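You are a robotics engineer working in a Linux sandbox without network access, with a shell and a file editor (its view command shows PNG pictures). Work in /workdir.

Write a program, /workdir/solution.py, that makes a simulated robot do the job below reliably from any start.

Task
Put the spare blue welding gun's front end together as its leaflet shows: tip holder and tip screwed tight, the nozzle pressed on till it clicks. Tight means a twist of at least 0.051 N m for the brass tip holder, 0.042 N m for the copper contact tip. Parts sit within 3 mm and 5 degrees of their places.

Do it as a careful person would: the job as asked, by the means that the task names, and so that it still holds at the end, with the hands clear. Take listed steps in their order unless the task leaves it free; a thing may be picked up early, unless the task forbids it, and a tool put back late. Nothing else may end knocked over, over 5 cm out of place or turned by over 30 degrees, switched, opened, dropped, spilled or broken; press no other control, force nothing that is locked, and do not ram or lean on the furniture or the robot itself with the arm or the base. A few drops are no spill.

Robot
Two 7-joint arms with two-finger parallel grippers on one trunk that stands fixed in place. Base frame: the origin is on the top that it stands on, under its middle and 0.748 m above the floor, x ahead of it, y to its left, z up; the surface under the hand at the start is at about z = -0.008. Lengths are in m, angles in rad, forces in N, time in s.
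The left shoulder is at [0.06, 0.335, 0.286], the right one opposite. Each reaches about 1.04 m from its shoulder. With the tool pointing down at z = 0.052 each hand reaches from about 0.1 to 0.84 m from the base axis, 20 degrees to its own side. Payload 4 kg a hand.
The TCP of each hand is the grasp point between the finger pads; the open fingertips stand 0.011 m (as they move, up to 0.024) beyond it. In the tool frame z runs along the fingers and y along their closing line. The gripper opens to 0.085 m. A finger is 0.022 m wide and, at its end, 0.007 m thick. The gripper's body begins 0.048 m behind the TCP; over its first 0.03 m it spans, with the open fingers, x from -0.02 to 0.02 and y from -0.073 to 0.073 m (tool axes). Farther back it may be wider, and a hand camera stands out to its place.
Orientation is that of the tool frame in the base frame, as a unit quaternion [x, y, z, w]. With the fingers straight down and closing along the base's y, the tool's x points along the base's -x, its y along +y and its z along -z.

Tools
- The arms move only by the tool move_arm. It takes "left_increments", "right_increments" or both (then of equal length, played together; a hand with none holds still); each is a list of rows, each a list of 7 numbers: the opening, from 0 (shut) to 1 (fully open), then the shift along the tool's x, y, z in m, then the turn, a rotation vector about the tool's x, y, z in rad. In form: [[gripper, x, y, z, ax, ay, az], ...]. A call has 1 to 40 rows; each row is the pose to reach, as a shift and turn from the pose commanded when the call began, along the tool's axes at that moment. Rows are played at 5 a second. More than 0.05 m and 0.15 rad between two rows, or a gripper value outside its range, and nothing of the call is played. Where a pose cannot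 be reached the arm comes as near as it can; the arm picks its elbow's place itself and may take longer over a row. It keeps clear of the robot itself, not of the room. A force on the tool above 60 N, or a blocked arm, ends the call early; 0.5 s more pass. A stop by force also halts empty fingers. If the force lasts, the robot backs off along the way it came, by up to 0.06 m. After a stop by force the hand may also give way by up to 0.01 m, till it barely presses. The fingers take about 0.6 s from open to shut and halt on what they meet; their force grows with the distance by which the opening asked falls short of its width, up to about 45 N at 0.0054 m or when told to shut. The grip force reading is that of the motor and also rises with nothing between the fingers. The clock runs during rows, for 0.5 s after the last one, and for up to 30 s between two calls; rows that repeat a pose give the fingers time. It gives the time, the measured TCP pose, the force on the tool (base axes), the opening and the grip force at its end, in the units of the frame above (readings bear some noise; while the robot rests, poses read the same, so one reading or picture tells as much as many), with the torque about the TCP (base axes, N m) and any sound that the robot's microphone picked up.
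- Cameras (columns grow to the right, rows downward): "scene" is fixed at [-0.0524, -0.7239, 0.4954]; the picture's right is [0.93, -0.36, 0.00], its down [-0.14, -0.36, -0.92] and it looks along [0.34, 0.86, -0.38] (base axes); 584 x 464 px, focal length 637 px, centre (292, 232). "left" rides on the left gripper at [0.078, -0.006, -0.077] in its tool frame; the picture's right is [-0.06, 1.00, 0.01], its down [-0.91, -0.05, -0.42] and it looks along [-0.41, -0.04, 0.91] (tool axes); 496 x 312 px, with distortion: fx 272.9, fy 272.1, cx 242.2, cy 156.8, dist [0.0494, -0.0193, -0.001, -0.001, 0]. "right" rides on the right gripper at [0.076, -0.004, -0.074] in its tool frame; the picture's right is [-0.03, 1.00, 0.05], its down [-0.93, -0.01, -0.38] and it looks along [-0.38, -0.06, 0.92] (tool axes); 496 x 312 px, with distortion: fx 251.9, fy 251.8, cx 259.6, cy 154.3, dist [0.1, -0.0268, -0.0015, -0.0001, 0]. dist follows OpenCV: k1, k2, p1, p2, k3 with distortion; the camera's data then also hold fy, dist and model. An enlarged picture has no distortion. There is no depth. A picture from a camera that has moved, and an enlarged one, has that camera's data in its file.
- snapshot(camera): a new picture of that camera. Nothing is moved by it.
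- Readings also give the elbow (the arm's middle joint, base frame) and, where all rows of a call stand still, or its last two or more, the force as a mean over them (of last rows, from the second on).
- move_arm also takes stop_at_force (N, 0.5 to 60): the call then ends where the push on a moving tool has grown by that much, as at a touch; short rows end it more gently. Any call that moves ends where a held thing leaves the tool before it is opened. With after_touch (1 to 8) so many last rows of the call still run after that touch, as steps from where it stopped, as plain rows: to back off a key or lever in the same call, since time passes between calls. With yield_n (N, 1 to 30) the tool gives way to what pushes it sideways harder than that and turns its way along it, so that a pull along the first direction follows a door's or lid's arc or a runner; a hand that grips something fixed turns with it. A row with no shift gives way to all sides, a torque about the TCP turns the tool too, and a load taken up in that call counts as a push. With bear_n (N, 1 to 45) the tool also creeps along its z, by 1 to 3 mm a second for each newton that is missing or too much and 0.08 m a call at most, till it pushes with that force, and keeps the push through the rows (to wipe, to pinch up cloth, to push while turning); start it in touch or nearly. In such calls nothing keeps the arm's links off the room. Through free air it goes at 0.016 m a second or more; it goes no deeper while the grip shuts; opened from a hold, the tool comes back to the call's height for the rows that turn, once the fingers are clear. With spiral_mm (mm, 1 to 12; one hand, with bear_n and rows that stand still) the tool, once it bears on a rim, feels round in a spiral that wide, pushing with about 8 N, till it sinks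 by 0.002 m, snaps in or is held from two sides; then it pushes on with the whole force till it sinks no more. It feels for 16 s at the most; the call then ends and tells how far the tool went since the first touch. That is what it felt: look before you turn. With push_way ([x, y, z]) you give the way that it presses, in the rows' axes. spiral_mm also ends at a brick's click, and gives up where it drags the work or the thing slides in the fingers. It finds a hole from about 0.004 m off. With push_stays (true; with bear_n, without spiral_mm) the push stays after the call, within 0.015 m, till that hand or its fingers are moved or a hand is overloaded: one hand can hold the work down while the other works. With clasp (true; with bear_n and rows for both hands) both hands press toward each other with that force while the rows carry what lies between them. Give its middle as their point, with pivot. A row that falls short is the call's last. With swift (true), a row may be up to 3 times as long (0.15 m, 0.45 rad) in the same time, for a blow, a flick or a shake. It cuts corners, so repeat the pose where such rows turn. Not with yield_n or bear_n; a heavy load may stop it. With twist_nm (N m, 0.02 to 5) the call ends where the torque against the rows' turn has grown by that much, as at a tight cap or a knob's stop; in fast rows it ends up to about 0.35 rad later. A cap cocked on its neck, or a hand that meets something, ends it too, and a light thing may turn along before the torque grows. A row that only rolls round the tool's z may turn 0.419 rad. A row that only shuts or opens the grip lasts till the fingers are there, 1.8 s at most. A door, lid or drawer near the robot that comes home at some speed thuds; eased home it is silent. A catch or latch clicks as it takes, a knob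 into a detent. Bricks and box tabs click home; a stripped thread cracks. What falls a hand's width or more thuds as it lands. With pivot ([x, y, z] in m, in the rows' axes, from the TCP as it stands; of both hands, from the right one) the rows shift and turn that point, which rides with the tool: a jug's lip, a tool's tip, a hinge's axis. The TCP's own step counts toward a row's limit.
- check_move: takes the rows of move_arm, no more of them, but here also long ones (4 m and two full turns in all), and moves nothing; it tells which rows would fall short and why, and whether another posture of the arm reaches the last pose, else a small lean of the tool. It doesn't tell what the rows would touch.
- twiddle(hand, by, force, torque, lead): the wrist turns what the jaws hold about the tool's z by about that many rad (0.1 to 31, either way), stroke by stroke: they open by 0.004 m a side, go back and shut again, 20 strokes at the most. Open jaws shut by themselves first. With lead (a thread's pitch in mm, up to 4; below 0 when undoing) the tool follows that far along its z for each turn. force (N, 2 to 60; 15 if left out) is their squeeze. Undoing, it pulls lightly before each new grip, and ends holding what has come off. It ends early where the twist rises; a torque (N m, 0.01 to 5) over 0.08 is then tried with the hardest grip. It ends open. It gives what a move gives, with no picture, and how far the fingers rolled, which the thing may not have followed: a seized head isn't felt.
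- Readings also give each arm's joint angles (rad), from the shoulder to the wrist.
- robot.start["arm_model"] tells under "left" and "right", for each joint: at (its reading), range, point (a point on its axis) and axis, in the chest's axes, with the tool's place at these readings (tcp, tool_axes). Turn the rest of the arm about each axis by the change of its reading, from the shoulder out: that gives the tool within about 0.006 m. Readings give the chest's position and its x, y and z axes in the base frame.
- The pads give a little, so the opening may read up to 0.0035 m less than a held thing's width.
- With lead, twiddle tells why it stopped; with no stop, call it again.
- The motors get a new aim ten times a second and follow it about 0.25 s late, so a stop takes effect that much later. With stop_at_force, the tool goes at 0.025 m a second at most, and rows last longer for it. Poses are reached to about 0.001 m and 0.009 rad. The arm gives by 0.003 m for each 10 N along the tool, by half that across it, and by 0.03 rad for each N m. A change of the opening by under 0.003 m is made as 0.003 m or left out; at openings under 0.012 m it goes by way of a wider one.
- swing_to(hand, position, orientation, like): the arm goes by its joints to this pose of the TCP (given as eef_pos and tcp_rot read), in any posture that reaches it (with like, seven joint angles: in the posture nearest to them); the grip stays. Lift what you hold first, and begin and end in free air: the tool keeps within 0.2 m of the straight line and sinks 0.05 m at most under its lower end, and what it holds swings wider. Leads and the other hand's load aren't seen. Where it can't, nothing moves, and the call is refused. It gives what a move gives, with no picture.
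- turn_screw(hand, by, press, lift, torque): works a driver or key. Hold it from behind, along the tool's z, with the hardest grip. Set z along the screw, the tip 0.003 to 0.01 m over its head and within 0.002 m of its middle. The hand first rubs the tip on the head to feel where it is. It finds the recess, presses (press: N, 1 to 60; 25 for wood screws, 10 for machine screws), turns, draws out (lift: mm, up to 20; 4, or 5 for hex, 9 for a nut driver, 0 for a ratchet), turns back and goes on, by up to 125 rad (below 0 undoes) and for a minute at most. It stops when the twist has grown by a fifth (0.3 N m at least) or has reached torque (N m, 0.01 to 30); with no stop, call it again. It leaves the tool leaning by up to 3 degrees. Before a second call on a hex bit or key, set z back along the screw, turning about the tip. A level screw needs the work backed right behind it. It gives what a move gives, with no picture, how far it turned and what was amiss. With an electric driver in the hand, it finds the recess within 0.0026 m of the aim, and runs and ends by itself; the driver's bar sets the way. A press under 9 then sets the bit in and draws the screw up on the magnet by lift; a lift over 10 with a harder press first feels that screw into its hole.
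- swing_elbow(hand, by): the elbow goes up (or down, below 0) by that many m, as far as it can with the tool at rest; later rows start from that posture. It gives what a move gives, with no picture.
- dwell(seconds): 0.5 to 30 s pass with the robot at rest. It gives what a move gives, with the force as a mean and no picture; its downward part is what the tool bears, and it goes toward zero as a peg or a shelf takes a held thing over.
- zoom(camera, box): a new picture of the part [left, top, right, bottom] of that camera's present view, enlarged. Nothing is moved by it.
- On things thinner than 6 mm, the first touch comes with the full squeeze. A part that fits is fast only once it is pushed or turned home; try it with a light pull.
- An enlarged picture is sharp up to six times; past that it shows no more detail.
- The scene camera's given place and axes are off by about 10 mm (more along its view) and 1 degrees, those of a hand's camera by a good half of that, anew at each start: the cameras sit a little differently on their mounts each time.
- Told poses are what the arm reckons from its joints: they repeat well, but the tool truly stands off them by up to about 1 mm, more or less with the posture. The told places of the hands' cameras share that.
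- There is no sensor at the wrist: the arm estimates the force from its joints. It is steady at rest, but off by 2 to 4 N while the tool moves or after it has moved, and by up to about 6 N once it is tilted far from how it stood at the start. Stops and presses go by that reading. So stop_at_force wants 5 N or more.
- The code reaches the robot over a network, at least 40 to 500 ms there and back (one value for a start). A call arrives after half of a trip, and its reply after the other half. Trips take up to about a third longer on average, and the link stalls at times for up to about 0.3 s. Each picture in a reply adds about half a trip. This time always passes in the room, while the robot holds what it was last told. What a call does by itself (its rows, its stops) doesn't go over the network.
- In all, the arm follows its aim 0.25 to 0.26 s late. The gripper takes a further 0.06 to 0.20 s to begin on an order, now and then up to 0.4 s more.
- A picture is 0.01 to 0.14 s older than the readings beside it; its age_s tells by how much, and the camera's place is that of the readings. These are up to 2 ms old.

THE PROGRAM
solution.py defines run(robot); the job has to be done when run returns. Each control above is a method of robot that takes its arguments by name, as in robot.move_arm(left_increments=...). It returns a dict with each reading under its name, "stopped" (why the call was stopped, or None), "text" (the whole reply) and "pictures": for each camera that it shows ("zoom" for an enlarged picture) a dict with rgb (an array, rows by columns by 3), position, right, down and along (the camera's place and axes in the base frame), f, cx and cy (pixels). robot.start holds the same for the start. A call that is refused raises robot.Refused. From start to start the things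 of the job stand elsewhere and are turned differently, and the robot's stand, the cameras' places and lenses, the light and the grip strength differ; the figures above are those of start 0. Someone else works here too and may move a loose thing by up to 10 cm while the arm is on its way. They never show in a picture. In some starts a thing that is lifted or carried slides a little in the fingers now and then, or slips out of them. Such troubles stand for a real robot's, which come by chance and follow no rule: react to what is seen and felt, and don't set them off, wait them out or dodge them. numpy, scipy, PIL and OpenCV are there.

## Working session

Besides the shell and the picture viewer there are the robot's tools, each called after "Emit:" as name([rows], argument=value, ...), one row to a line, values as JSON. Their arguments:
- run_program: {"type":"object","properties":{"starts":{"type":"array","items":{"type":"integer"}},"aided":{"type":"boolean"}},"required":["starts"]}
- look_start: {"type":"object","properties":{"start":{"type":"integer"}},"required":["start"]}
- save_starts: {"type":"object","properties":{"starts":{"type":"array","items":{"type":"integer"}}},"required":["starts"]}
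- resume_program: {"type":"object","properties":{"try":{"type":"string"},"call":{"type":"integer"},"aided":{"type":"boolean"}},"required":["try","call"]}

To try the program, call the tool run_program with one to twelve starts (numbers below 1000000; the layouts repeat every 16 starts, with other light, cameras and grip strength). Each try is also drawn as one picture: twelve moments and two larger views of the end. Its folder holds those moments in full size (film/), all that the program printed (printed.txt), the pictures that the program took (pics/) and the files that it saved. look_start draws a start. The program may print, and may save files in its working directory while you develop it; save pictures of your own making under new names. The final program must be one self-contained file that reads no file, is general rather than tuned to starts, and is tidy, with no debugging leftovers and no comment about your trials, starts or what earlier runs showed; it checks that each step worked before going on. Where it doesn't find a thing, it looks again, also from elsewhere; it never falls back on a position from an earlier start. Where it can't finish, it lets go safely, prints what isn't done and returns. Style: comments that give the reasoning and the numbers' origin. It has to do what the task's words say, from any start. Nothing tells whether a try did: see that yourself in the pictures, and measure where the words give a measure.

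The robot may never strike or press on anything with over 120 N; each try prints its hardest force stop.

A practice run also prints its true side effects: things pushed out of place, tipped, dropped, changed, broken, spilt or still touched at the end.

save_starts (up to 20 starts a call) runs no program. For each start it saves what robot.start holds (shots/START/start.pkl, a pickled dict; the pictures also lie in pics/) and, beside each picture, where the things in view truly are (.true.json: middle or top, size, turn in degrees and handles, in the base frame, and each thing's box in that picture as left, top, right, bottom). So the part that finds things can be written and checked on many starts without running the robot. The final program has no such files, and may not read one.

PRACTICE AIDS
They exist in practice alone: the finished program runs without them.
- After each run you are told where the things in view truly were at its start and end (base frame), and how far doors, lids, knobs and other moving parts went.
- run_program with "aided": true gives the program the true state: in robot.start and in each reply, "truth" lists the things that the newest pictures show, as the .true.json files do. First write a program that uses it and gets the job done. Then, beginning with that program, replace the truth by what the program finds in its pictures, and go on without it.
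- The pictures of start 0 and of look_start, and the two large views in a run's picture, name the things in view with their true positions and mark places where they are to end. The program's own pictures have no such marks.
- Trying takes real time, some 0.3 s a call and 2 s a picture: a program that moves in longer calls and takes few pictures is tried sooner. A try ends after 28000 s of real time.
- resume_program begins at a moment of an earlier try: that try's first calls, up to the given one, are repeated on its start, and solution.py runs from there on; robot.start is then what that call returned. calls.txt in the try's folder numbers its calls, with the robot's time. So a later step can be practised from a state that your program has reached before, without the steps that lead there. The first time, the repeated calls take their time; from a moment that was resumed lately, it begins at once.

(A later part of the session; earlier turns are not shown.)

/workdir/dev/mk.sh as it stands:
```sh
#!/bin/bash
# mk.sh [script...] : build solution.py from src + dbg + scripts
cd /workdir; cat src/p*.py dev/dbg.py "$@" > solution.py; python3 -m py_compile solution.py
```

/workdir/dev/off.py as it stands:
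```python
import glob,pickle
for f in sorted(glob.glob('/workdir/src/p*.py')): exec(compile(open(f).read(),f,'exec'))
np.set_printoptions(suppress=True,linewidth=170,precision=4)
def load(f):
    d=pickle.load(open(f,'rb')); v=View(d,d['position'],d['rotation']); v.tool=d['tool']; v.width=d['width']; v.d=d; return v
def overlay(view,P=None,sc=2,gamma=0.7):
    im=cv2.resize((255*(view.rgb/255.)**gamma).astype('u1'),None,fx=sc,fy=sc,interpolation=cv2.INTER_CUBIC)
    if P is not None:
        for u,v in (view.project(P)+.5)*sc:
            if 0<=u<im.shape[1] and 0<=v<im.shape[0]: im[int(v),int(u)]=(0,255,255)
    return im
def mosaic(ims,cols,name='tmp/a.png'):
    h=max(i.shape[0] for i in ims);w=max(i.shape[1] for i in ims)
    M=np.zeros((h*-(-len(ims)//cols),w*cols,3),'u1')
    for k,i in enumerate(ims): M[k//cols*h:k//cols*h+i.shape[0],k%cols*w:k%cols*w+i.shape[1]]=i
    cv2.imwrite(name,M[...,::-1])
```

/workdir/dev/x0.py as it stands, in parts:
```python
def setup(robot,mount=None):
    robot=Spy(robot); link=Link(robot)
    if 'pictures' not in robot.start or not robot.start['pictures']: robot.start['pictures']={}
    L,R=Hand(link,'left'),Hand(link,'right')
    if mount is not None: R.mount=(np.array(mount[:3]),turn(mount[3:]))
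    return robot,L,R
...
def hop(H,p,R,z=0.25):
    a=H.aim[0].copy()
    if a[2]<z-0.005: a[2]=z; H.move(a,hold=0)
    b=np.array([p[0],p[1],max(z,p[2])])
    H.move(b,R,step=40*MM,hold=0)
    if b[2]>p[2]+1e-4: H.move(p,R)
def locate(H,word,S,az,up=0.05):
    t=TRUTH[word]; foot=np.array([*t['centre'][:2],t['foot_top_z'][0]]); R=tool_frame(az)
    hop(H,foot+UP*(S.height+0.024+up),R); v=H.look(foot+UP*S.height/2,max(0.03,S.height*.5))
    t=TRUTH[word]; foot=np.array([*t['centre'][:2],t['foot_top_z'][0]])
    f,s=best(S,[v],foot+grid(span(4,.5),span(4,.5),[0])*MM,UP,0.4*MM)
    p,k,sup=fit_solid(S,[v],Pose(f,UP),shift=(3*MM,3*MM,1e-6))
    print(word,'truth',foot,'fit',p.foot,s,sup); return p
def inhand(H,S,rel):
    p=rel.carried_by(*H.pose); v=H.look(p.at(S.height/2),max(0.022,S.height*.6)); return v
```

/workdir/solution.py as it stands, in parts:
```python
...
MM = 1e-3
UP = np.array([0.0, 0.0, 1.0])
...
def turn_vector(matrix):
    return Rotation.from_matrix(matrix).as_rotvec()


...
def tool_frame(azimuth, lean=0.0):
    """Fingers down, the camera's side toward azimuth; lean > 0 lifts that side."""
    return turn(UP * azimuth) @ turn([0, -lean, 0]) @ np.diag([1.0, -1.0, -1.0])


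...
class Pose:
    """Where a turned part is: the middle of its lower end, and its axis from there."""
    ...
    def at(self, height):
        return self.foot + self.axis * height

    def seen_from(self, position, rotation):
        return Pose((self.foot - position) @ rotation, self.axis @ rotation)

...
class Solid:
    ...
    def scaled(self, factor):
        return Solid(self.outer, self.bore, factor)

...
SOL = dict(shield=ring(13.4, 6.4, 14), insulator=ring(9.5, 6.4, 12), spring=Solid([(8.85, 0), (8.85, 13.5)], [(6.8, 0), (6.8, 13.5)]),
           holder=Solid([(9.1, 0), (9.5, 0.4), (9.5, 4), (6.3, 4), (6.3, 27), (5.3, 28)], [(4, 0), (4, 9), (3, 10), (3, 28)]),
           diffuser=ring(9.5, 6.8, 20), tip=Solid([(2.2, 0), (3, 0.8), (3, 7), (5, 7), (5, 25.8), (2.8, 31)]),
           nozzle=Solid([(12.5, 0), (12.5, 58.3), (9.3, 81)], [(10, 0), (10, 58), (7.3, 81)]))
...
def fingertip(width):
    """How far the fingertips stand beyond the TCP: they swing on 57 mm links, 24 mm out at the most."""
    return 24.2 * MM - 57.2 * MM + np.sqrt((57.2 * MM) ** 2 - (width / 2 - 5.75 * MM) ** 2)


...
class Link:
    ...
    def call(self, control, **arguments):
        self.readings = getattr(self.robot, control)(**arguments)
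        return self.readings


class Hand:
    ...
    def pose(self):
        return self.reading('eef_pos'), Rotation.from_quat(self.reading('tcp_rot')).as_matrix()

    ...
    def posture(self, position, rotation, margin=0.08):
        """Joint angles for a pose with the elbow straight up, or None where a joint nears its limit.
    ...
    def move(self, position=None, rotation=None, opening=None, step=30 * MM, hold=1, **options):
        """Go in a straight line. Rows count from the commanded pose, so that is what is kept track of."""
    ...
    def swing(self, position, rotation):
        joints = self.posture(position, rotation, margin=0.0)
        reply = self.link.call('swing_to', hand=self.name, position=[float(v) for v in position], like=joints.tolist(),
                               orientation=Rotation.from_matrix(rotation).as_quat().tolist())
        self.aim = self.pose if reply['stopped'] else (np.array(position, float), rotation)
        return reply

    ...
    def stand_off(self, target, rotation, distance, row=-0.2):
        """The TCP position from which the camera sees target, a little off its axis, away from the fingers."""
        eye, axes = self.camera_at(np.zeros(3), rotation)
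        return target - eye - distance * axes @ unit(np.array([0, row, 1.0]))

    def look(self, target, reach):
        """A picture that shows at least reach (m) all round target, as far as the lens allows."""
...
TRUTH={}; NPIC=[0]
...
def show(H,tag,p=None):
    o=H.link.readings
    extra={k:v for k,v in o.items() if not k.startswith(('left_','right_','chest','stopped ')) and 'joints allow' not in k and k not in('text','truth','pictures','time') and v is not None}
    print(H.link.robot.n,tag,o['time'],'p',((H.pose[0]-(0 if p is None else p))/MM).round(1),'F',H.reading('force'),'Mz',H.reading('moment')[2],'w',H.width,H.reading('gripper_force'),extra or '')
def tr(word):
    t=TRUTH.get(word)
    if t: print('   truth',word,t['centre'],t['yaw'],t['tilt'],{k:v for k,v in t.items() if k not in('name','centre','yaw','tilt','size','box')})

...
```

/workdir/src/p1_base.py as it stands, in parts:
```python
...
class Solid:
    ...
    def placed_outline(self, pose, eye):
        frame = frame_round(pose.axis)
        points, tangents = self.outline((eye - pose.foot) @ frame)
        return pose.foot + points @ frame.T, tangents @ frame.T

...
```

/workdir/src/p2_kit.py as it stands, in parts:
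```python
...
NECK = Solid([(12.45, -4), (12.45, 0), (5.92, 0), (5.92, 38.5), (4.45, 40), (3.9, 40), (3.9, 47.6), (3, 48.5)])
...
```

Emit:
run_program(starts=[2], aided=true)

```text
start 2: the program ran to its end; ended at 117 s after 69 calls; force stops 0; side effects: none; picture: runs/011_start2/film.png
truly, at the start (base frame, m): black heat shield middle [0.417, -0.163, 0.007], turned 166.0 degrees; red insulator middle [0.337, 0.017, 0.006], turned -5.0 degrees; nozzle spring middle [0.34, -0.189, 0.007], turned 25.0 degrees; white gas diffuser middle [0.209, -0.182, 0.01], turned 33.0 degrees; brass tip holder middle [0.316, -0.123, 0.028], turned -4.0 degrees; copper contact tip middle [0.319, -0.154, 0.022], turned -85.0 degrees; gas nozzle middle [0.364, -0.101, 0.054], turned -5.0 degrees; long steel rib middle [0.346, -0.342, 0.03], turned -90.0 degrees; long steel rib middle [0.312, -0.341, 0.03], turned -90.0 degrees; long steel rib middle [0.38, -0.342, 0.03], turned -90.0 degrees; long steel rib middle [0.279, -0.341, 0.03], turned -90.0 degrees; welding gun leaflet middle [0.558, 0.124, 0.122], turned -84.0 degrees; long rib comb middle [0.329, -0.341, 0.012], turned -90.0 degrees; black leg insert middle [0.446, -0.365, 0.01], turned -85.0 degrees; black leg insert middle [0.467, -0.291, 0.01], turned -72.0 degrees; black leg insert middle [0.463, -0.214, 0.01], turned -97.0 degrees
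truly, at the end (base frame, m): black heat shield middle [0.421, -0.162, 0.007], turned 168.0 degrees; red insulator middle [0.337, 0.017, 0.006], turned -5.0 degrees; nozzle spring middle [0.341, -0.193, 0.007], turned 23.0 degrees; white gas diffuser middle [0.209, -0.182, 0.01], turned 33.0 degrees; brass tip holder middle [0.33, -0.128, 0.028], turned -2.0 degrees; copper contact tip middle [0.334, -0.16, 0.022], turned -84.0 degrees; gas nozzle middle [0.378, -0.105, 0.054], turned -3.0 degrees; gun parts board middle [0.327, -0.11, 0.015], turned -84.0 degrees; welding gun leaflet middle [0.558, 0.124, 0.122], turned -84.0 degrees; hand guard middle [0.332, 0.318, 0.006], turned -45.0 degrees; black leg insert middle [0.463, -0.214, 0.01], turned -97.0 degrees; timing sprocket middle [0.181, 0.319, 0.011], turned -76.0 degrees; dumbbell grip middle [0.312, 0.477, 0.054], turned -138.0 degrees; hand guard middle [0.267, 0.368, 0.006], turned -85.0 degrees; dumbbell leaflet middle [0.539, 0.604, 0.122], turned -88.0 degrees; long steel rib middle [0.279, -0.341, 0.03], turned -90.0 degrees
825604)
(Pose(foot=array([0.2793, 0.0277, 0.1084]), axis=array([0., 0., 1.])), np.float64(1.000000000104025), 0.34074074074074073)
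shield truth [ 0.417 -0.163  0.   ] fit [ 0.4171 -0.1628 -0.    ] 0.75984466 0.7613019891500904
24 down 54.8 p [-0.4 -0.1  9.3] F [ 1.3  2.  -0.1] Mz -0.02 w 0.0387 0.3 {'stopped': "stopped in row 4 (right hand): the force on the tool changed by as much as was asked; the commanded pose now lies on the row's line, as far along as the tool got"}
25 grip 56.7 p [ 0.4  0.2 10.8] F [1.8 1.6 2.3] Mz -0.04 w 0.0229 0.1 
   truth shield [0.417, -0.163, 0.007] 166.0 0 {'foot_top_z': [0.0, 0.014]}
30 over 63.4 p [-0.2 -0.4 -0. ] F [ 1.2  2.7 -0.3] Mz -0.01 w 0.0229 0.1 
   truth shield [0.417, -0.163, 0.007] 166.0 0 {'foot_top_z': [0.0, 0.014]}
32 in 66.8 p [-0.  -0.1 -0.3] F [0.5 1.4 0.9] Mz -0.05 w 0.0229 0.1 
   truth shield [0.417, -0.163, 0.007] 166.0 0 {'foot_top_z': [0.0, 0.014]}
insulator truth [0.337 0.017 0.   ] fit [ 0.3379  0.0173 -0.    ] 0.8678975 0.6887417218543046
41 down 77.3 p [ 5.4  4.7 22.8] F [ 0.   1.5 -1.9] Mz -0.02 w 0.0307 0.1 {'stopped': "stopped in row 2 (right hand): the force on the tool changed by as much as was asked; the commanded pose now lies on the row's line, as far along as the tool got"}
42 grip 79.0 p [ 5.3  4.9 22.9] F [-0.1  1.5 -1.8] Mz -0.02 w 0.0148 0.1 
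   truth insulator [0.337, 0.017, 0.006] -5.0 0 {'foot_top_z': [0.0, 0.012]}
47 over 84.8 p [-0.6  0.3  0.4] F [ 1.5  2.2 -0.8] Mz 0.05 w 0.0148 0.0 
   truth insulator [0.337, 0.017, 0.006] -5.0 0 {'foot_top_z': [0.0, 0.012]}
49 in 87.5 p [-0.5 -0.1  0. ] F [ 1.   1.2 -0.7] Mz -0.05 w 0.0148 0.1 
   truth insulator [0.337, 0.017, 0.006] -5.0 0 {'foot_top_z': [0.0, 0.012]}
spring truth [ 0.341 -0.191  0.   ] fit [ 0.3404 -0.1908 -0.    ] 0.47661024 0.41134751773049644
58 down 100.8 p [0.8 0.4 9.9] F [ 1.3 -0.3  1.7] Mz -0.05 w 0.0289 0.1 {'stopped': "stopped in row 5 (right hand): the force on the tool changed by as much as was asked; the commanded pose now lies on the row's line, as far along as the tool got"}
59 grip 102.5 p [ 0.9  0.8 10.7] F [0.6 2.7 2.9] Mz -0.08 w 0.014 0.1 
   truth spring [0.341, -0.193, 0.007] 23.0 0 {'foot_top_z': [0.0, 0.013]}
64 over 110.6 p [-0.7  0.4 -0.8] F [ 1.9  3.  -1. ] Mz 0.02 w 0.014 0.0 
   truth spring [0.341, -0.193, 0.007] 23.0 0 {'foot_top_z': [0.0, 0.013]}
66 in 113.0 p [-1.2  0.2 -1.2] F [ 0.9  3.4 -0.3] Mz -0.03 w 0.014 0.1 
   truth spring [0.341, -0.193, 0.007] 23.0 0 {'foot_top_z': [0.0, 0.013]}
```

```bash
cd /workdir && head -12 runs/011_start2/printed.txt; cat > dev/vm.py <<'E'
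# vm.py dir cols scale n n n : montage of saved views
import sys,pickle,cv2,numpy as np,glob
d,cols,sc=sys.argv[1],int(sys.argv[2]),float(sys.argv[3]); ns=[]
if not d.startswith('runs'): d=sorted(glob.glob('/workdir/runs/'+(d if '_' in d else '*_start'+d)))[-1]
for a in sys.argv[4:]:
    ns+=list(range(int(a.split('-')[0]),int(a.split('-')[-1])+1))
ims=[]
for n in ns:
    try: v=pickle.load(open(f'{d}/v{n:03d}.pkl','rb'))
    except FileNotFoundError: continue
    im=cv2.resize((255*(v['rgb']/255.)**0.7).astype('u1'),None,fx=sc,fy=sc,interpolation=cv2.INTER_CUBIC if sc>1 else cv2.INTER_AREA)
    cv2.putText(im,f"{n} {v['hand'][0]} {v['who']}",(3,12),0,0.4,(255,255,0),1); ims.append(im)
h,w=ims[0].shape[:2]; M=np.zeros((h*-(-len(ims)//cols),w*cols,3),'u1')
for k,i in enumerate(ims): M[k//cols*h:k//cols*h+i.shape[0],k%cols*w:k%cols*w+i.shape[1]]=i[:h,:w]
cv2.imwrite('/workdir/tmp/a.png',M[...,::-1])
E
python3 dev/vm.py runs/011_start2 3 1 4-9 13 17
```

```text
cal 0.9506247318747318 [0.071915, 0.004241, -0.076244, -0.38229, -0.38963, 1.473753]
[0.279 0.028 0.108] 0.51705027
[0.28  0.028 0.109] 0.47802448
Pose(foot=array([0.2799, 0.0281, 0.109 ]), axis=array([ 0., -0.,  1.])) 1.0134281984575453 0.6802536231884058
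neck [0.27945, 0.02778, 0.1084] 0.9974334383385788 0.3357403869130948
(Pose(foot=array([0.2794, 0.0277, 0.1082]), axis=array([0.0029, 0.0034, 1.    ])), np.float64(0.998659313221958), 0.34735106163677587)
(Pose(foot=array([0.2794, 0.028 , 0.1084]), axis=array([0., 0., 1.])), np.float64(1.0000000001624254), 0.37222222222222223)
(Pose(foot=array([0.2794, 0.0278, 0.1084]), axis=array([0., 0., 1.])), np.float64(1.000000000131787), 0.39888682745825604)
(Pose(foot=array([0.2793, 0.0277, 0.1084]), axis=array([0., 0., 1.])), np.float64(1.000000000104025), 0.34074074074074073)
shield truth [ 0.417 -0.163  0.   ] fit [ 0.4171 -0.1628 -0.    ] 0.75984466 0.7613019891500904
24 down 54.8 p [-0.4 -0.1  9.3] F [ 1.3  2.  -0.1] Mz -0.02 w 0.0387 0.3 {'stopped': "stopped in row 4 (right hand): the force on the tool changed by as much as was asked; the commanded pose now lies on the row's line, as far along as the tool got"}
25 grip 56.7 p [ 0.4  0.2 10.8] F [1.8 1.6 2.3] Mz -0.04 w 0.0229 0.1 
```

View /workdir/tmp/a.png

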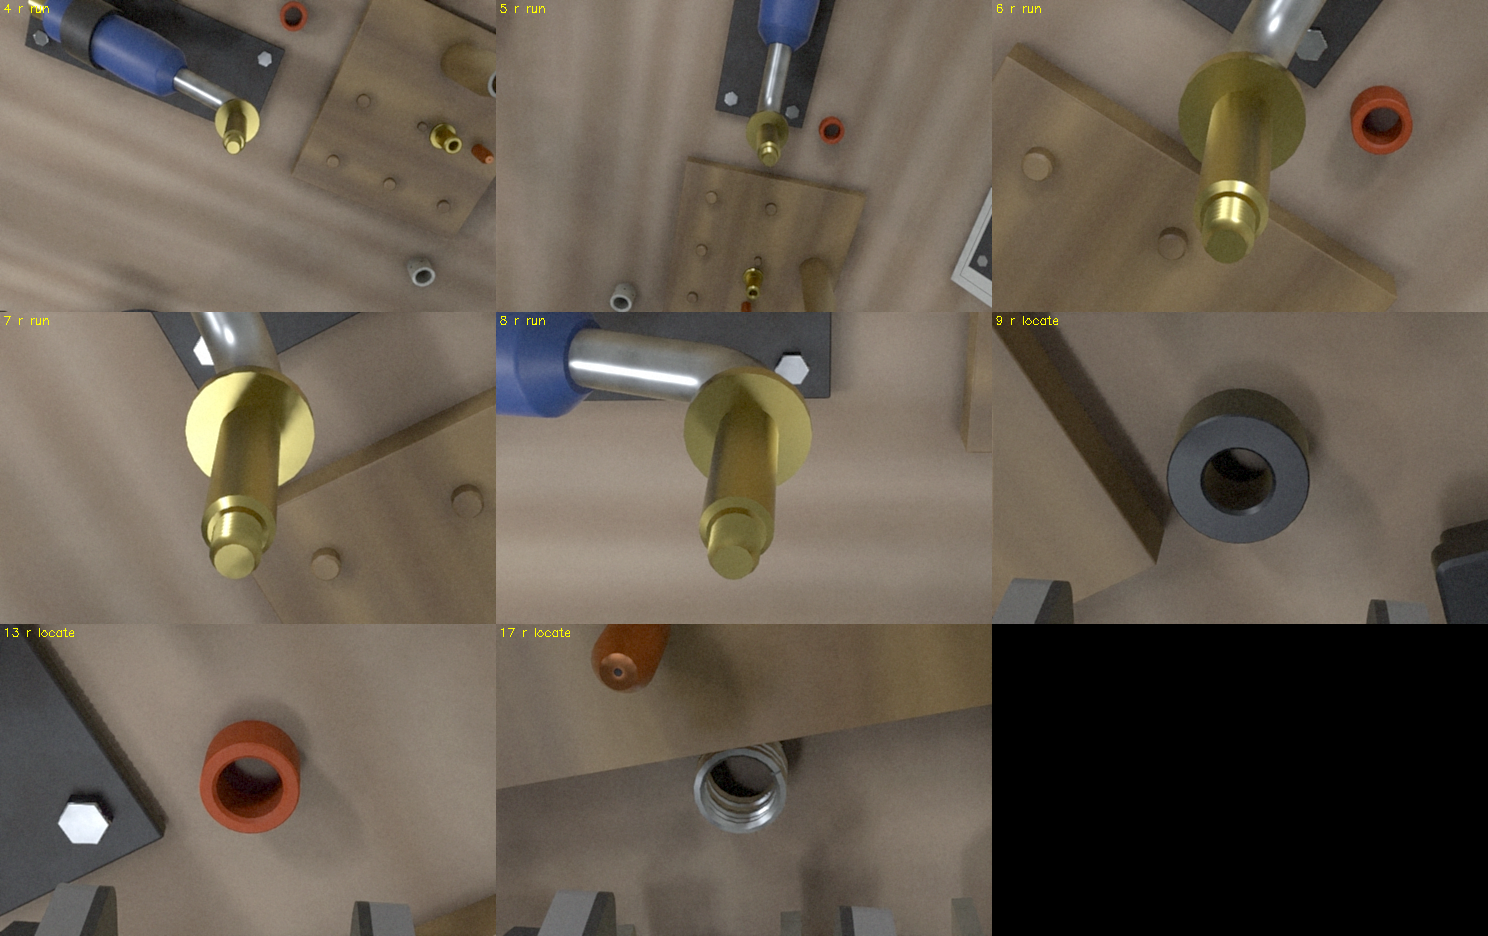

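```bash
cd /workdir; sed -n 14,24p runs/011_start2/log.txt; sed -n 16,24p runs/011_start2/calls.txt
cat > dev/x2.py <<'E'
M2=[0.071915, 0.004241, -0.076244, -0.38229, -0.38963, 1.473753]
neck=Pose(np.array([0.27945,0.02778,0.1084]),UP); k=0.997
def run(robot):
    robot,L,H=setup(robot,M2)
    word='holder'; az=1.22
    S=SOL[word].scaled(k); H.opening=24*MM
    TRUTH[word]=dict(centre=[0.316,-0.123,0.028],foot_top_z=[0.014,0.042])
    # side views
    for a in(-1.2,2.6):
        R=tool_frame(a,-0.5); c=np.array([0.316,-0.123,0.028]); q=H.stand_off(c,R,0.27,row=-0.35); print(q,H.posture(q,R))
        if H.posture(q,R) is None: continue
        H.move(H.aim[0]*[1,1,0]+UP*0.3); H.swing(q+UP*0.08,R); H.move(q); H.look(c,0.02); H.look(np.array([0.319,-0.154,0.022]),0.02); H.look(np.array([0.364,-0.101,0.054]),0.045)
    H.move(H.aim[0]*[1,1,0]+UP*0.3); H.swing(np.array([0.316,-0.123,0.25]),tool_frame(az))
    p=locate(H,word,S,az,up=0.07); R=tool_frame(az)
    g=p.at(fingertip(0.012)+10*MM)
    H.move(g+UP*0.025); H.move(g,step=5*MM,stop_at_force=8); show(H,'down',g)
    H.move(opening=8*MM,hold=4); show(H,'grip',g); rel=p.seen_from(*H.pose)
    H.move(g+UP*0.1); inhand(H,S,rel); tr(word); H.look(p.foot,0.03)
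    q=neck.at(0.055)-R@rel.foot; hop(H,q,R); show(H,'over',q); H.look(neck.at(0.055),0.028); tr(word)
    q=neck.at(0.040)-R@rel.foot; H.move(q,step=1.5*MM,stop_at_force=5); show(H,'in',q); H.look(neck.at(0.055),0.028); tr(word)
    o=H.link.call('twiddle',hand='right',by=6.28,lead=1.0); print(o['text']); show(H,'tw',q); H.look(neck.at(0.055),0.028); tr(word)
    print(rel, turn_vector(R.T@H.pose[1]))
E
dev/mk.sh dev/x0.py dev/x2.py
```

```text
14 zoom right look<_look2<run v6
15 41.1 swing_to right call<swing<run  [0.2802, 0.028, 0.2086] F [0.3, 2.3, -1.0] w 0.0853 0.1  
16 zoom right look<_look2<run v7
17 45.4 swing_to right call<swing<run  [0.2796, 0.0284, 0.2092] F [-0.2, 2.2, -0.5] w 0.0853 0.1  
18 zoom right look<_look2<run v8
19 47.0 move_arm right call<move<hop  [0.2793, 0.028, 0.2505] F [-0.5, 2.4, -0.9] w 0.0387 0.1  
20 49.5 move_arm right call<move<hop  [0.4173, -0.1633, 0.2496] F [1.3, 2.5, -0.7] w 0.0387 0.0  
21 51.5 move_arm right call<move<hop  [0.4167, -0.1628, 0.0875] F [-0.8, 2.2, 0.4] w 0.0387 0.0  
22 zoom right look<_look2<locate v9
23 53.2 move_arm right call<move<run  [0.4169, -0.1621, 0.0464] F [0.9, 1.5, -0.4] w 0.0387 0.1  
24 54.8 move_arm right call<move<run {'stop_at_force': 8} [0.4167, -0.1629, 0.036] F [1.3, 2.0, -0.1] w 0.0387 0.3 stopped in row 4 (right hand): the force on the tool changed by as much as was asked; the commanded pose now l 
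16 41.3 s zoom
17 45.4 s swing_to
18 45.6 s zoom
19 47.0 s move_arm
20 49.5 s move_arm
21 51.5 s move_arm
22 51.7 s zoom
23 53.2 s move_arm
24 54.8 s move_arm
```

Emit:
resume_program(try="011_start2", call=17, aided=true)

```text
start 2: the program ran to its end; ended at 109 s after 33 calls; force stops 0; side effects: the hand isn't clear of mt holder; picture: runs/012_start2/film.png
truly, at the start (base frame, m): black heat shield middle [0.417, -0.163, 0.007], turned 166.0 degrees; red insulator middle [0.337, 0.017, 0.006], turned -5.0 degrees; nozzle spring middle [0.34, -0.189, 0.007], turned 25.0 degrees; white gas diffuser middle [0.209, -0.182, 0.01], turned 33.0 degrees; brass tip holder middle [0.316, -0.123, 0.028], turned -4.0 degrees; copper contact tip middle [0.319, -0.154, 0.022], turned -85.0 degrees; gas nozzle middle [0.364, -0.101, 0.054], turned -5.0 degrees; long steel rib middle [0.346, -0.342, 0.03], turned -90.0 degrees; long steel rib middle [0.312, -0.341, 0.03], turned -90.0 degrees; long steel rib middle [0.38, -0.342, 0.03], turned -90.0 degrees; long steel rib middle [0.279, -0.341, 0.03], turned -90.0 degrees; welding gun leaflet middle [0.558, 0.124, 0.122], turned -84.0 degrees; long rib comb middle [0.329, -0.341, 0.012], turned -90.0 degrees; black leg insert middle [0.446, -0.365, 0.01], turned -85.0 degrees; black leg insert middle [0.467, -0.291, 0.01], turned -72.0 degrees; black leg insert middle [0.463, -0.214, 0.01], turned -97.0 degrees
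truly, at the end (base frame, m): black heat shield middle [0.417, -0.163, 0.007], turned 166.0 degrees; red insulator middle [0.337, 0.017, 0.006], turned -5.0 degrees; white gas diffuser middle [0.209, -0.182, 0.01], turned 33.0 degrees; brass tip holder middle [0.279, 0.028, 0.172], turned -3.0 degrees; copper contact tip middle [0.319, -0.154, 0.022], turned -85.0 degrees; gas nozzle middle [0.364, -0.101, 0.054], turned -5.0 degrees; gun parts board middle [0.315, -0.105, 0.015], turned -85.0 degrees; thick brass washer middle [0.18, 0.238, 0.004], turned -66.0 degrees; welding gun leaflet middle [0.558, 0.124, 0.122], turned -84.0 degrees; hand guard middle [0.332, 0.318, 0.006], turned -45.0 degrees; black leg insert middle [0.463, -0.214, 0.01], turned -97.0 degrees; timing sprocket middle [0.181, 0.319, 0.011], turned -76.0 degrees; dumbbell grip middle [0.312, 0.477, 0.054], turned -138.0 degrees; hand guard middle [0.267, 0.368, 0.006], turned -85.0 degrees; rusty dumbbell disc middle [0.22, 0.617, 0.016], turned -61.0 degrees; dumbbell leaflet middle [0.539, 0.604, 0.122], turned -88.0 degrees
[ 0.3413 -0.1839  0.2088] [ 0.0194  0.2502  0.      2.0657 -0.5364  1.0773 -0.9005]
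[ 0.2587 -0.0903  0.2088] [1.3439 0.2278 0.     2.0967 0.5513 1.056  0.9217]
holder truth [ 0.316 -0.123  0.014] fit [ 0.3162 -0.1223  0.014 ] 0.7112328 0.5037783375314862
21 down 75.3 p [ 0.1 -0.1 -0.1] F [-0.1  2.2 -1.1] Mz 0.02 w 0.0244 0.0 
22 grip 77.4 p [-0.  -0.1 -0.1] F [-0.3  2.2 -1.1] Mz 0.02 w 0.0127 35.3 
   truth holder [0.316, -0.123, 0.128] -4.0 0 {'foot_top_z': [0.114, 0.142]}
28 over 84.1 p [ 0.2  0.5 -0.4] F [ 1.8  3.6 -0.8] Mz -0.02 w 0.0127 34.9 
   truth holder [0.279, 0.028, 0.177] -4.0 0 {'foot_top_z': [0.163, 0.191]}
30 in 86.2 p [ 0.4  0.7 11. ] F [ 1.   2.6 -0.4] Mz -0.01 w 0.0127 35.1 {'stopped': "stopped in row 6 (right hand): the force on the tool changed by as much as was asked; the commanded pose now lies on the row's line, as far along as the tool got"}
   truth holder [0.279, 0.028, 0.173] -3.0 0 {'foot_top_z': [0.159, 0.187]}
time: 109.1
left_eef_pos: [0.3003, 0.6001, 0.4002]
left_tcp_rot: [0.922, 0.387, 0.001, 0.001]
left_force: [-0.8, 0.4, 1.0]
left_mean force: [-0.71, 0.35, 0.85]
left_moment: [0.28, -0.13, 0.01]
left_width: 0.0853
left_gripper_force: 0.0
left_joint angles: [-0.845, 0.112, 0.007, 1.442, -0.003, 1.588, 0.056]
left_elbow: [0.0869, 0.3679, 0.7039]
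right_eef_pos: [0.2791, 0.0269, 0.1925]
right_tcp_rot: [-0.576, 0.818, -0.002, -0.002]
right_force: [1.4, 0.8, -1.4]
right_mean force: [1.26, 0.72, -1.53]
right_moment: [-0.02, 0.15, 0.07]
right_width: 0.0192
right_gripper_force: 0.0
right_joint angles: [1.361, 0.403, 0.473, 1.784, -0.211, 1.009, -2.723]
right_elbow: [0.1012, -0.167, 0.672]
chest position: [-0.0001, 0.0, 0.2857]
chest axes: [[1.0, 0.0, 0.0], [0.0, 1.0, 0.0], [0.0, 0.0, 1.0]]
fingers rolled: 6.283
strokes: 3
32 tw 109.1 p [-0.2 -0.8 10. ] F [ 1.4  0.8 -1.4] Mz 0.07 w 0.0192 0.0 {'fingers rolled': 6.283, 'strokes': 3}
   truth holder [0.279, 0.028, 0.172] -3.0 0 {'foot_top_z': [0.158, 0.185]}
Pose(foot=array([0.0001, 0.0001, 0.0341]), axis=array([-0.0005, -0.0028, -1.    ])) [-0.0087  0.0015  3.1346]
```

```bash
cd /workdir && python3 dev/vm.py runs/012_start2 3 1.1 1-12
```

```text
(no output)
```

View /workdir/tmp/a.png

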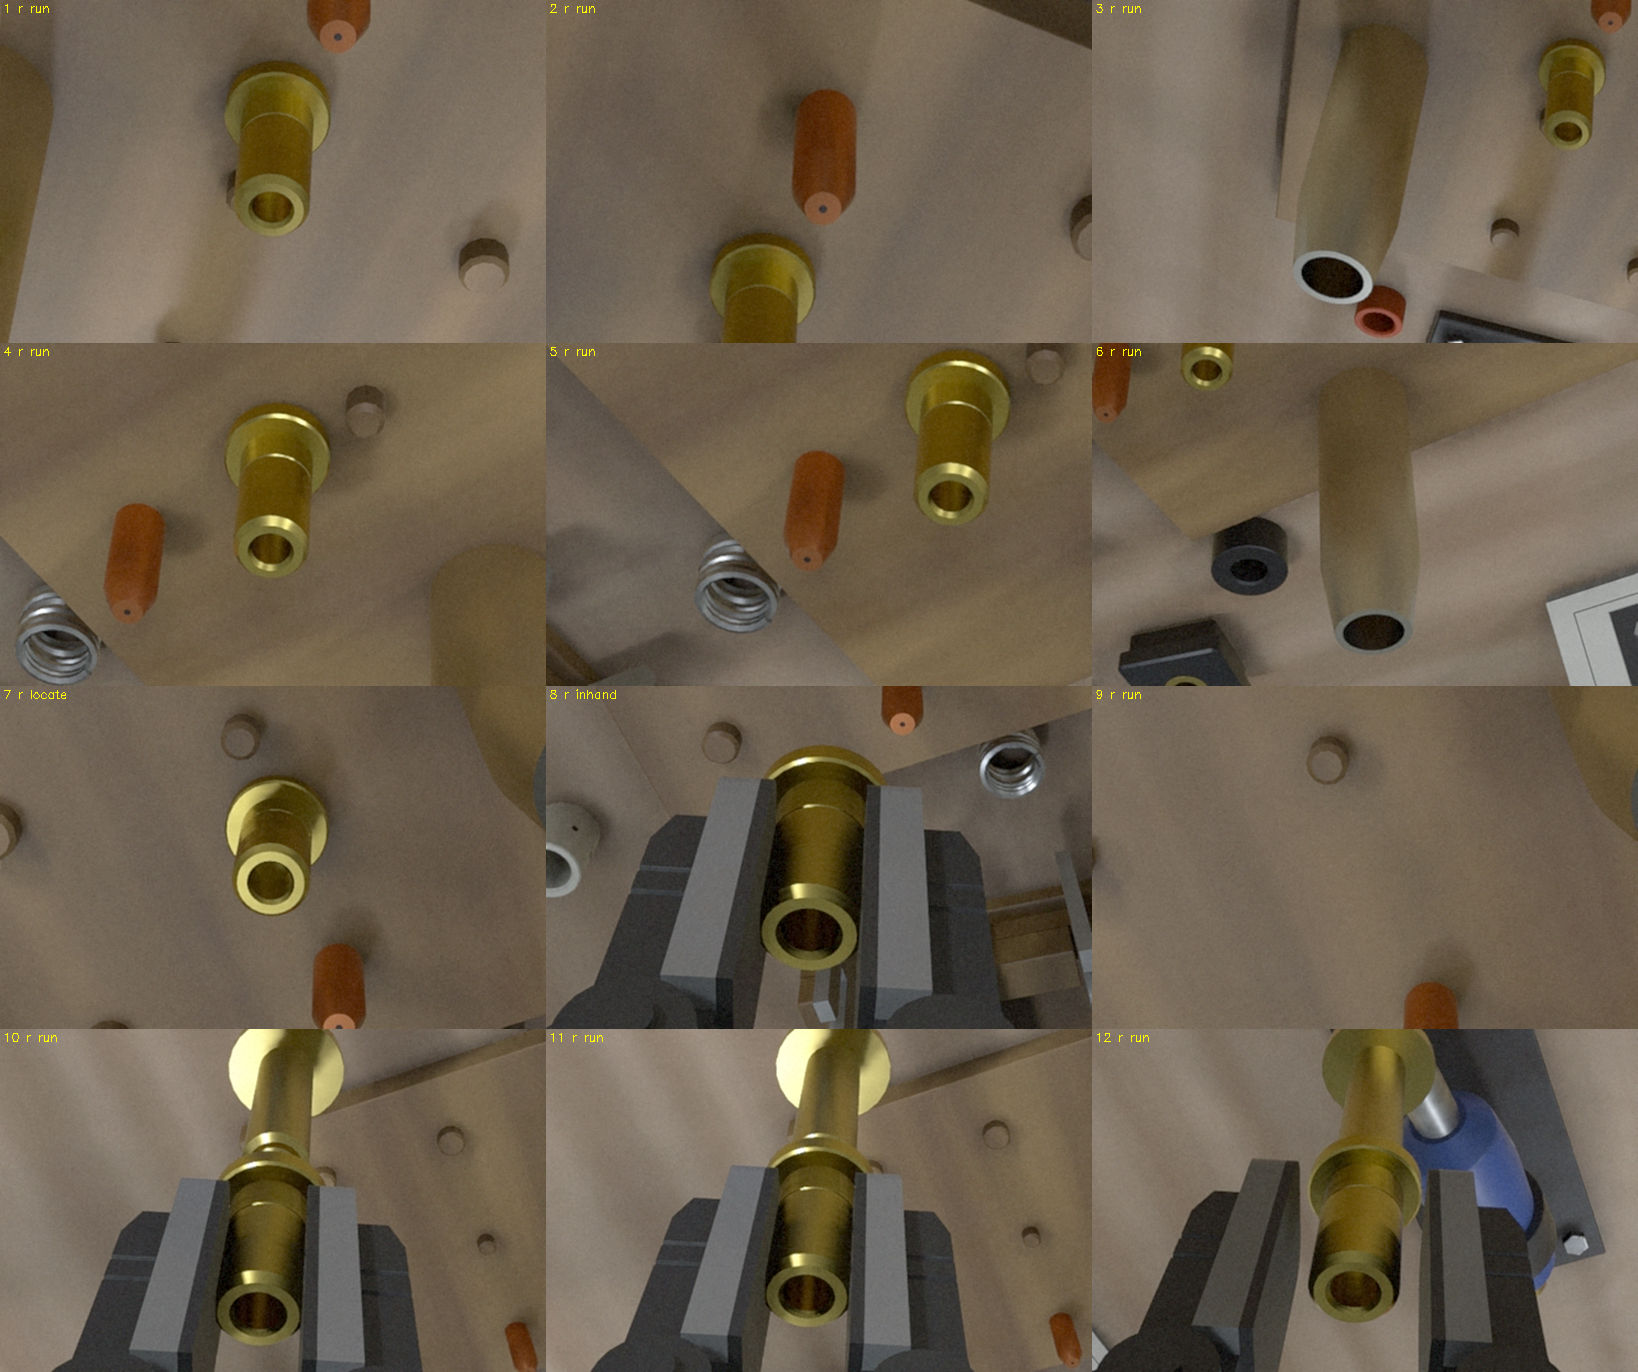

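```bash
cd /workdir && tail -3 runs/012_start2/calls.txt; cat > dev/x3.py <<'E'
M2=[0.071915, 0.004241, -0.076244, -0.38229, -0.38963, 1.473753]
neck=Pose(np.array([0.27945,0.02778,0.1084]),UP); k=0.997
def run(robot):
    robot,L,H=setup(robot,M2)
    word='holder'; q=neck.at(0.040+0.0341)
    for i in range(7):
        o=H.link.call('twiddle',hand='right',by=9.42,lead=1.0); show(H,'tw',q); H.look(neck.at(0.055),0.028); tr(word)
        if o['stopped']: print(o['text'][-400:]); break
E
dev/mk.sh dev/x0.py dev/x3.py
```

```text
48 86.4 s zoom
49 109.1 s twiddle
50 109.2 s zoom
```

Emit:
resume_program(try="012_start2", call=49, aided=true)

```text
start 2: the program ran to its end; ended at 242 s after 8 calls; force stops 0; side effects: the hand isn't clear of mt holder; picture: runs/013_start2/film.png
truly, at the start (base frame, m): black heat shield middle [0.417, -0.163, 0.007], turned 166.0 degrees; red insulator middle [0.337, 0.017, 0.006], turned -5.0 degrees; nozzle spring middle [0.34, -0.189, 0.007], turned 25.0 degrees; white gas diffuser middle [0.209, -0.182, 0.01], turned 33.0 degrees; brass tip holder middle [0.316, -0.123, 0.028], turned -4.0 degrees; copper contact tip middle [0.319, -0.154, 0.022], turned -85.0 degrees; gas nozzle middle [0.364, -0.101, 0.054], turned -5.0 degrees; long steel rib middle [0.346, -0.342, 0.03], turned -90.0 degrees; long steel rib middle [0.312, -0.341, 0.03], turned -90.0 degrees; long steel rib middle [0.38, -0.342, 0.03], turned -90.0 degrees; long steel rib middle [0.279, -0.341, 0.03], turned -90.0 degrees; welding gun leaflet middle [0.558, 0.124, 0.122], turned -84.0 degrees; long rib comb middle [0.329, -0.341, 0.012], turned -90.0 degrees; black leg insert middle [0.446, -0.365, 0.01], turned -85.0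 degrees; black leg insert middle [0.467, -0.291, 0.01], turned -72.0 degrees; black leg insert middle [0.463, -0.214, 0.01], turned -97.0 degrees
truly, at the end (base frame, m): black heat shield middle [0.417, -0.163, 0.007], turned 166.0 degrees; red insulator middle [0.337, 0.017, 0.006], turned -5.0 degrees; nozzle spring middle [0.34, -0.189, 0.007], turned 25.0 degrees; white gas diffuser middle [0.209, -0.182, 0.01], turned 33.0 degrees; brass tip holder middle [0.279, 0.028, 0.168], turned -86.0 degrees; copper contact tip middle [0.319, -0.154, 0.022], turned -85.0 degrees; gas nozzle middle [0.364, -0.101, 0.054], turned -5.0 degrees; gun parts board middle [0.315, -0.105, 0.015], turned -85.0 degrees; thick brass washer middle [0.18, 0.238, 0.004], turned -66.0 degrees; welding gun leaflet middle [0.558, 0.124, 0.122], turned -84.0 degrees; hand guard middle [0.332, 0.318, 0.006], turned -45.0 degrees; black leg insert middle [0.463, -0.214, 0.01], turned -97.0 degrees; timing sprocket middle [0.181, 0.319, 0.011], turned -76.0 degrees; dumbbell grip middle [0.312, 0.477, 0.054], turned -138.0 degrees; hand guard middle [0.267, 0.368, 0.006], turned -85.0 degrees; rusty dumbbell disc middle [0.22, 0.617, 0.016], turned -61.0 degrees
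3 tw 154.6 p [-0.   0.3  8.1] F [ 2.   2.3 -1.6] Mz -0.11 w 0.0192 0.0 {'fingers rolled': 9.425, 'strokes': 4}
   truth holder [0.279, 0.028, 0.17] 177.0 0 {'foot_top_z': [0.156, 0.184]}
5 tw 199.8 p [0.2 0.3 6.8] F [ 0.   1.  -2.4] Mz -0.07 w 0.0192 0.1 {'fingers rolled': 9.425, 'strokes': 4}
   truth holder [0.279, 0.028, 0.168] -4.0 0 {'foot_top_z': [0.154, 0.182]}
7 tw 241.9 p [-0.4 -0.3  6.8] F [ 1.1  1.2 -2.1] Mz -0.11 w 0.0195 0.1 {'stopped': 'it turns too hard, or the strokes slip, at about 0.31 N m', 'fingers rolled': 2.059, 'strokes': 5}
   truth holder [0.279, 0.028, 0.168] -86.0 0 {'foot_top_z': [0.154, 0.181]}
9, -2.1]
right_moment: [-0.01, 0.03, -0.11]
right_width: 0.0195
right_gripper_force: 0.1
right_joint angles: [1.033, 0.391, 0.026, 1.773, -0.017, 0.984, -0.103]
right_elbow: [0.147, -0.1949, 0.675]
chest position: [-0.0001, 0.0, 0.2857]
chest axes: [[1.0, 0.0, 0.0], [0.0, 1.0, 0.0], [0.0, 0.0, 1.0]]
fingers rolled: 2.059
strokes: 5
stopped: it turns too hard, or the strokes slip, at about 0.31 N m
```

```bash
cd /workdir && cat > tmp/t2.py <<'E'
exec(open('dev/off.py').read())
neck=Pose(np.array([0.27945,0.02778,0.1084]),UP); k=0.997
ims=[]
for f in ['011_start2/v006','011_start2/v008','013_start2/v003','013_start2/v001']:
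    v=load(f'runs/{f}.pkl'); ims.append(overlay(v,NECK.scaled(k).placed_outline(neck,v.position)[0],sc=2)[:,200:800])
mosaic(ims,2)
E
python3 tmp/t2.py
```

```text
(no output)
```

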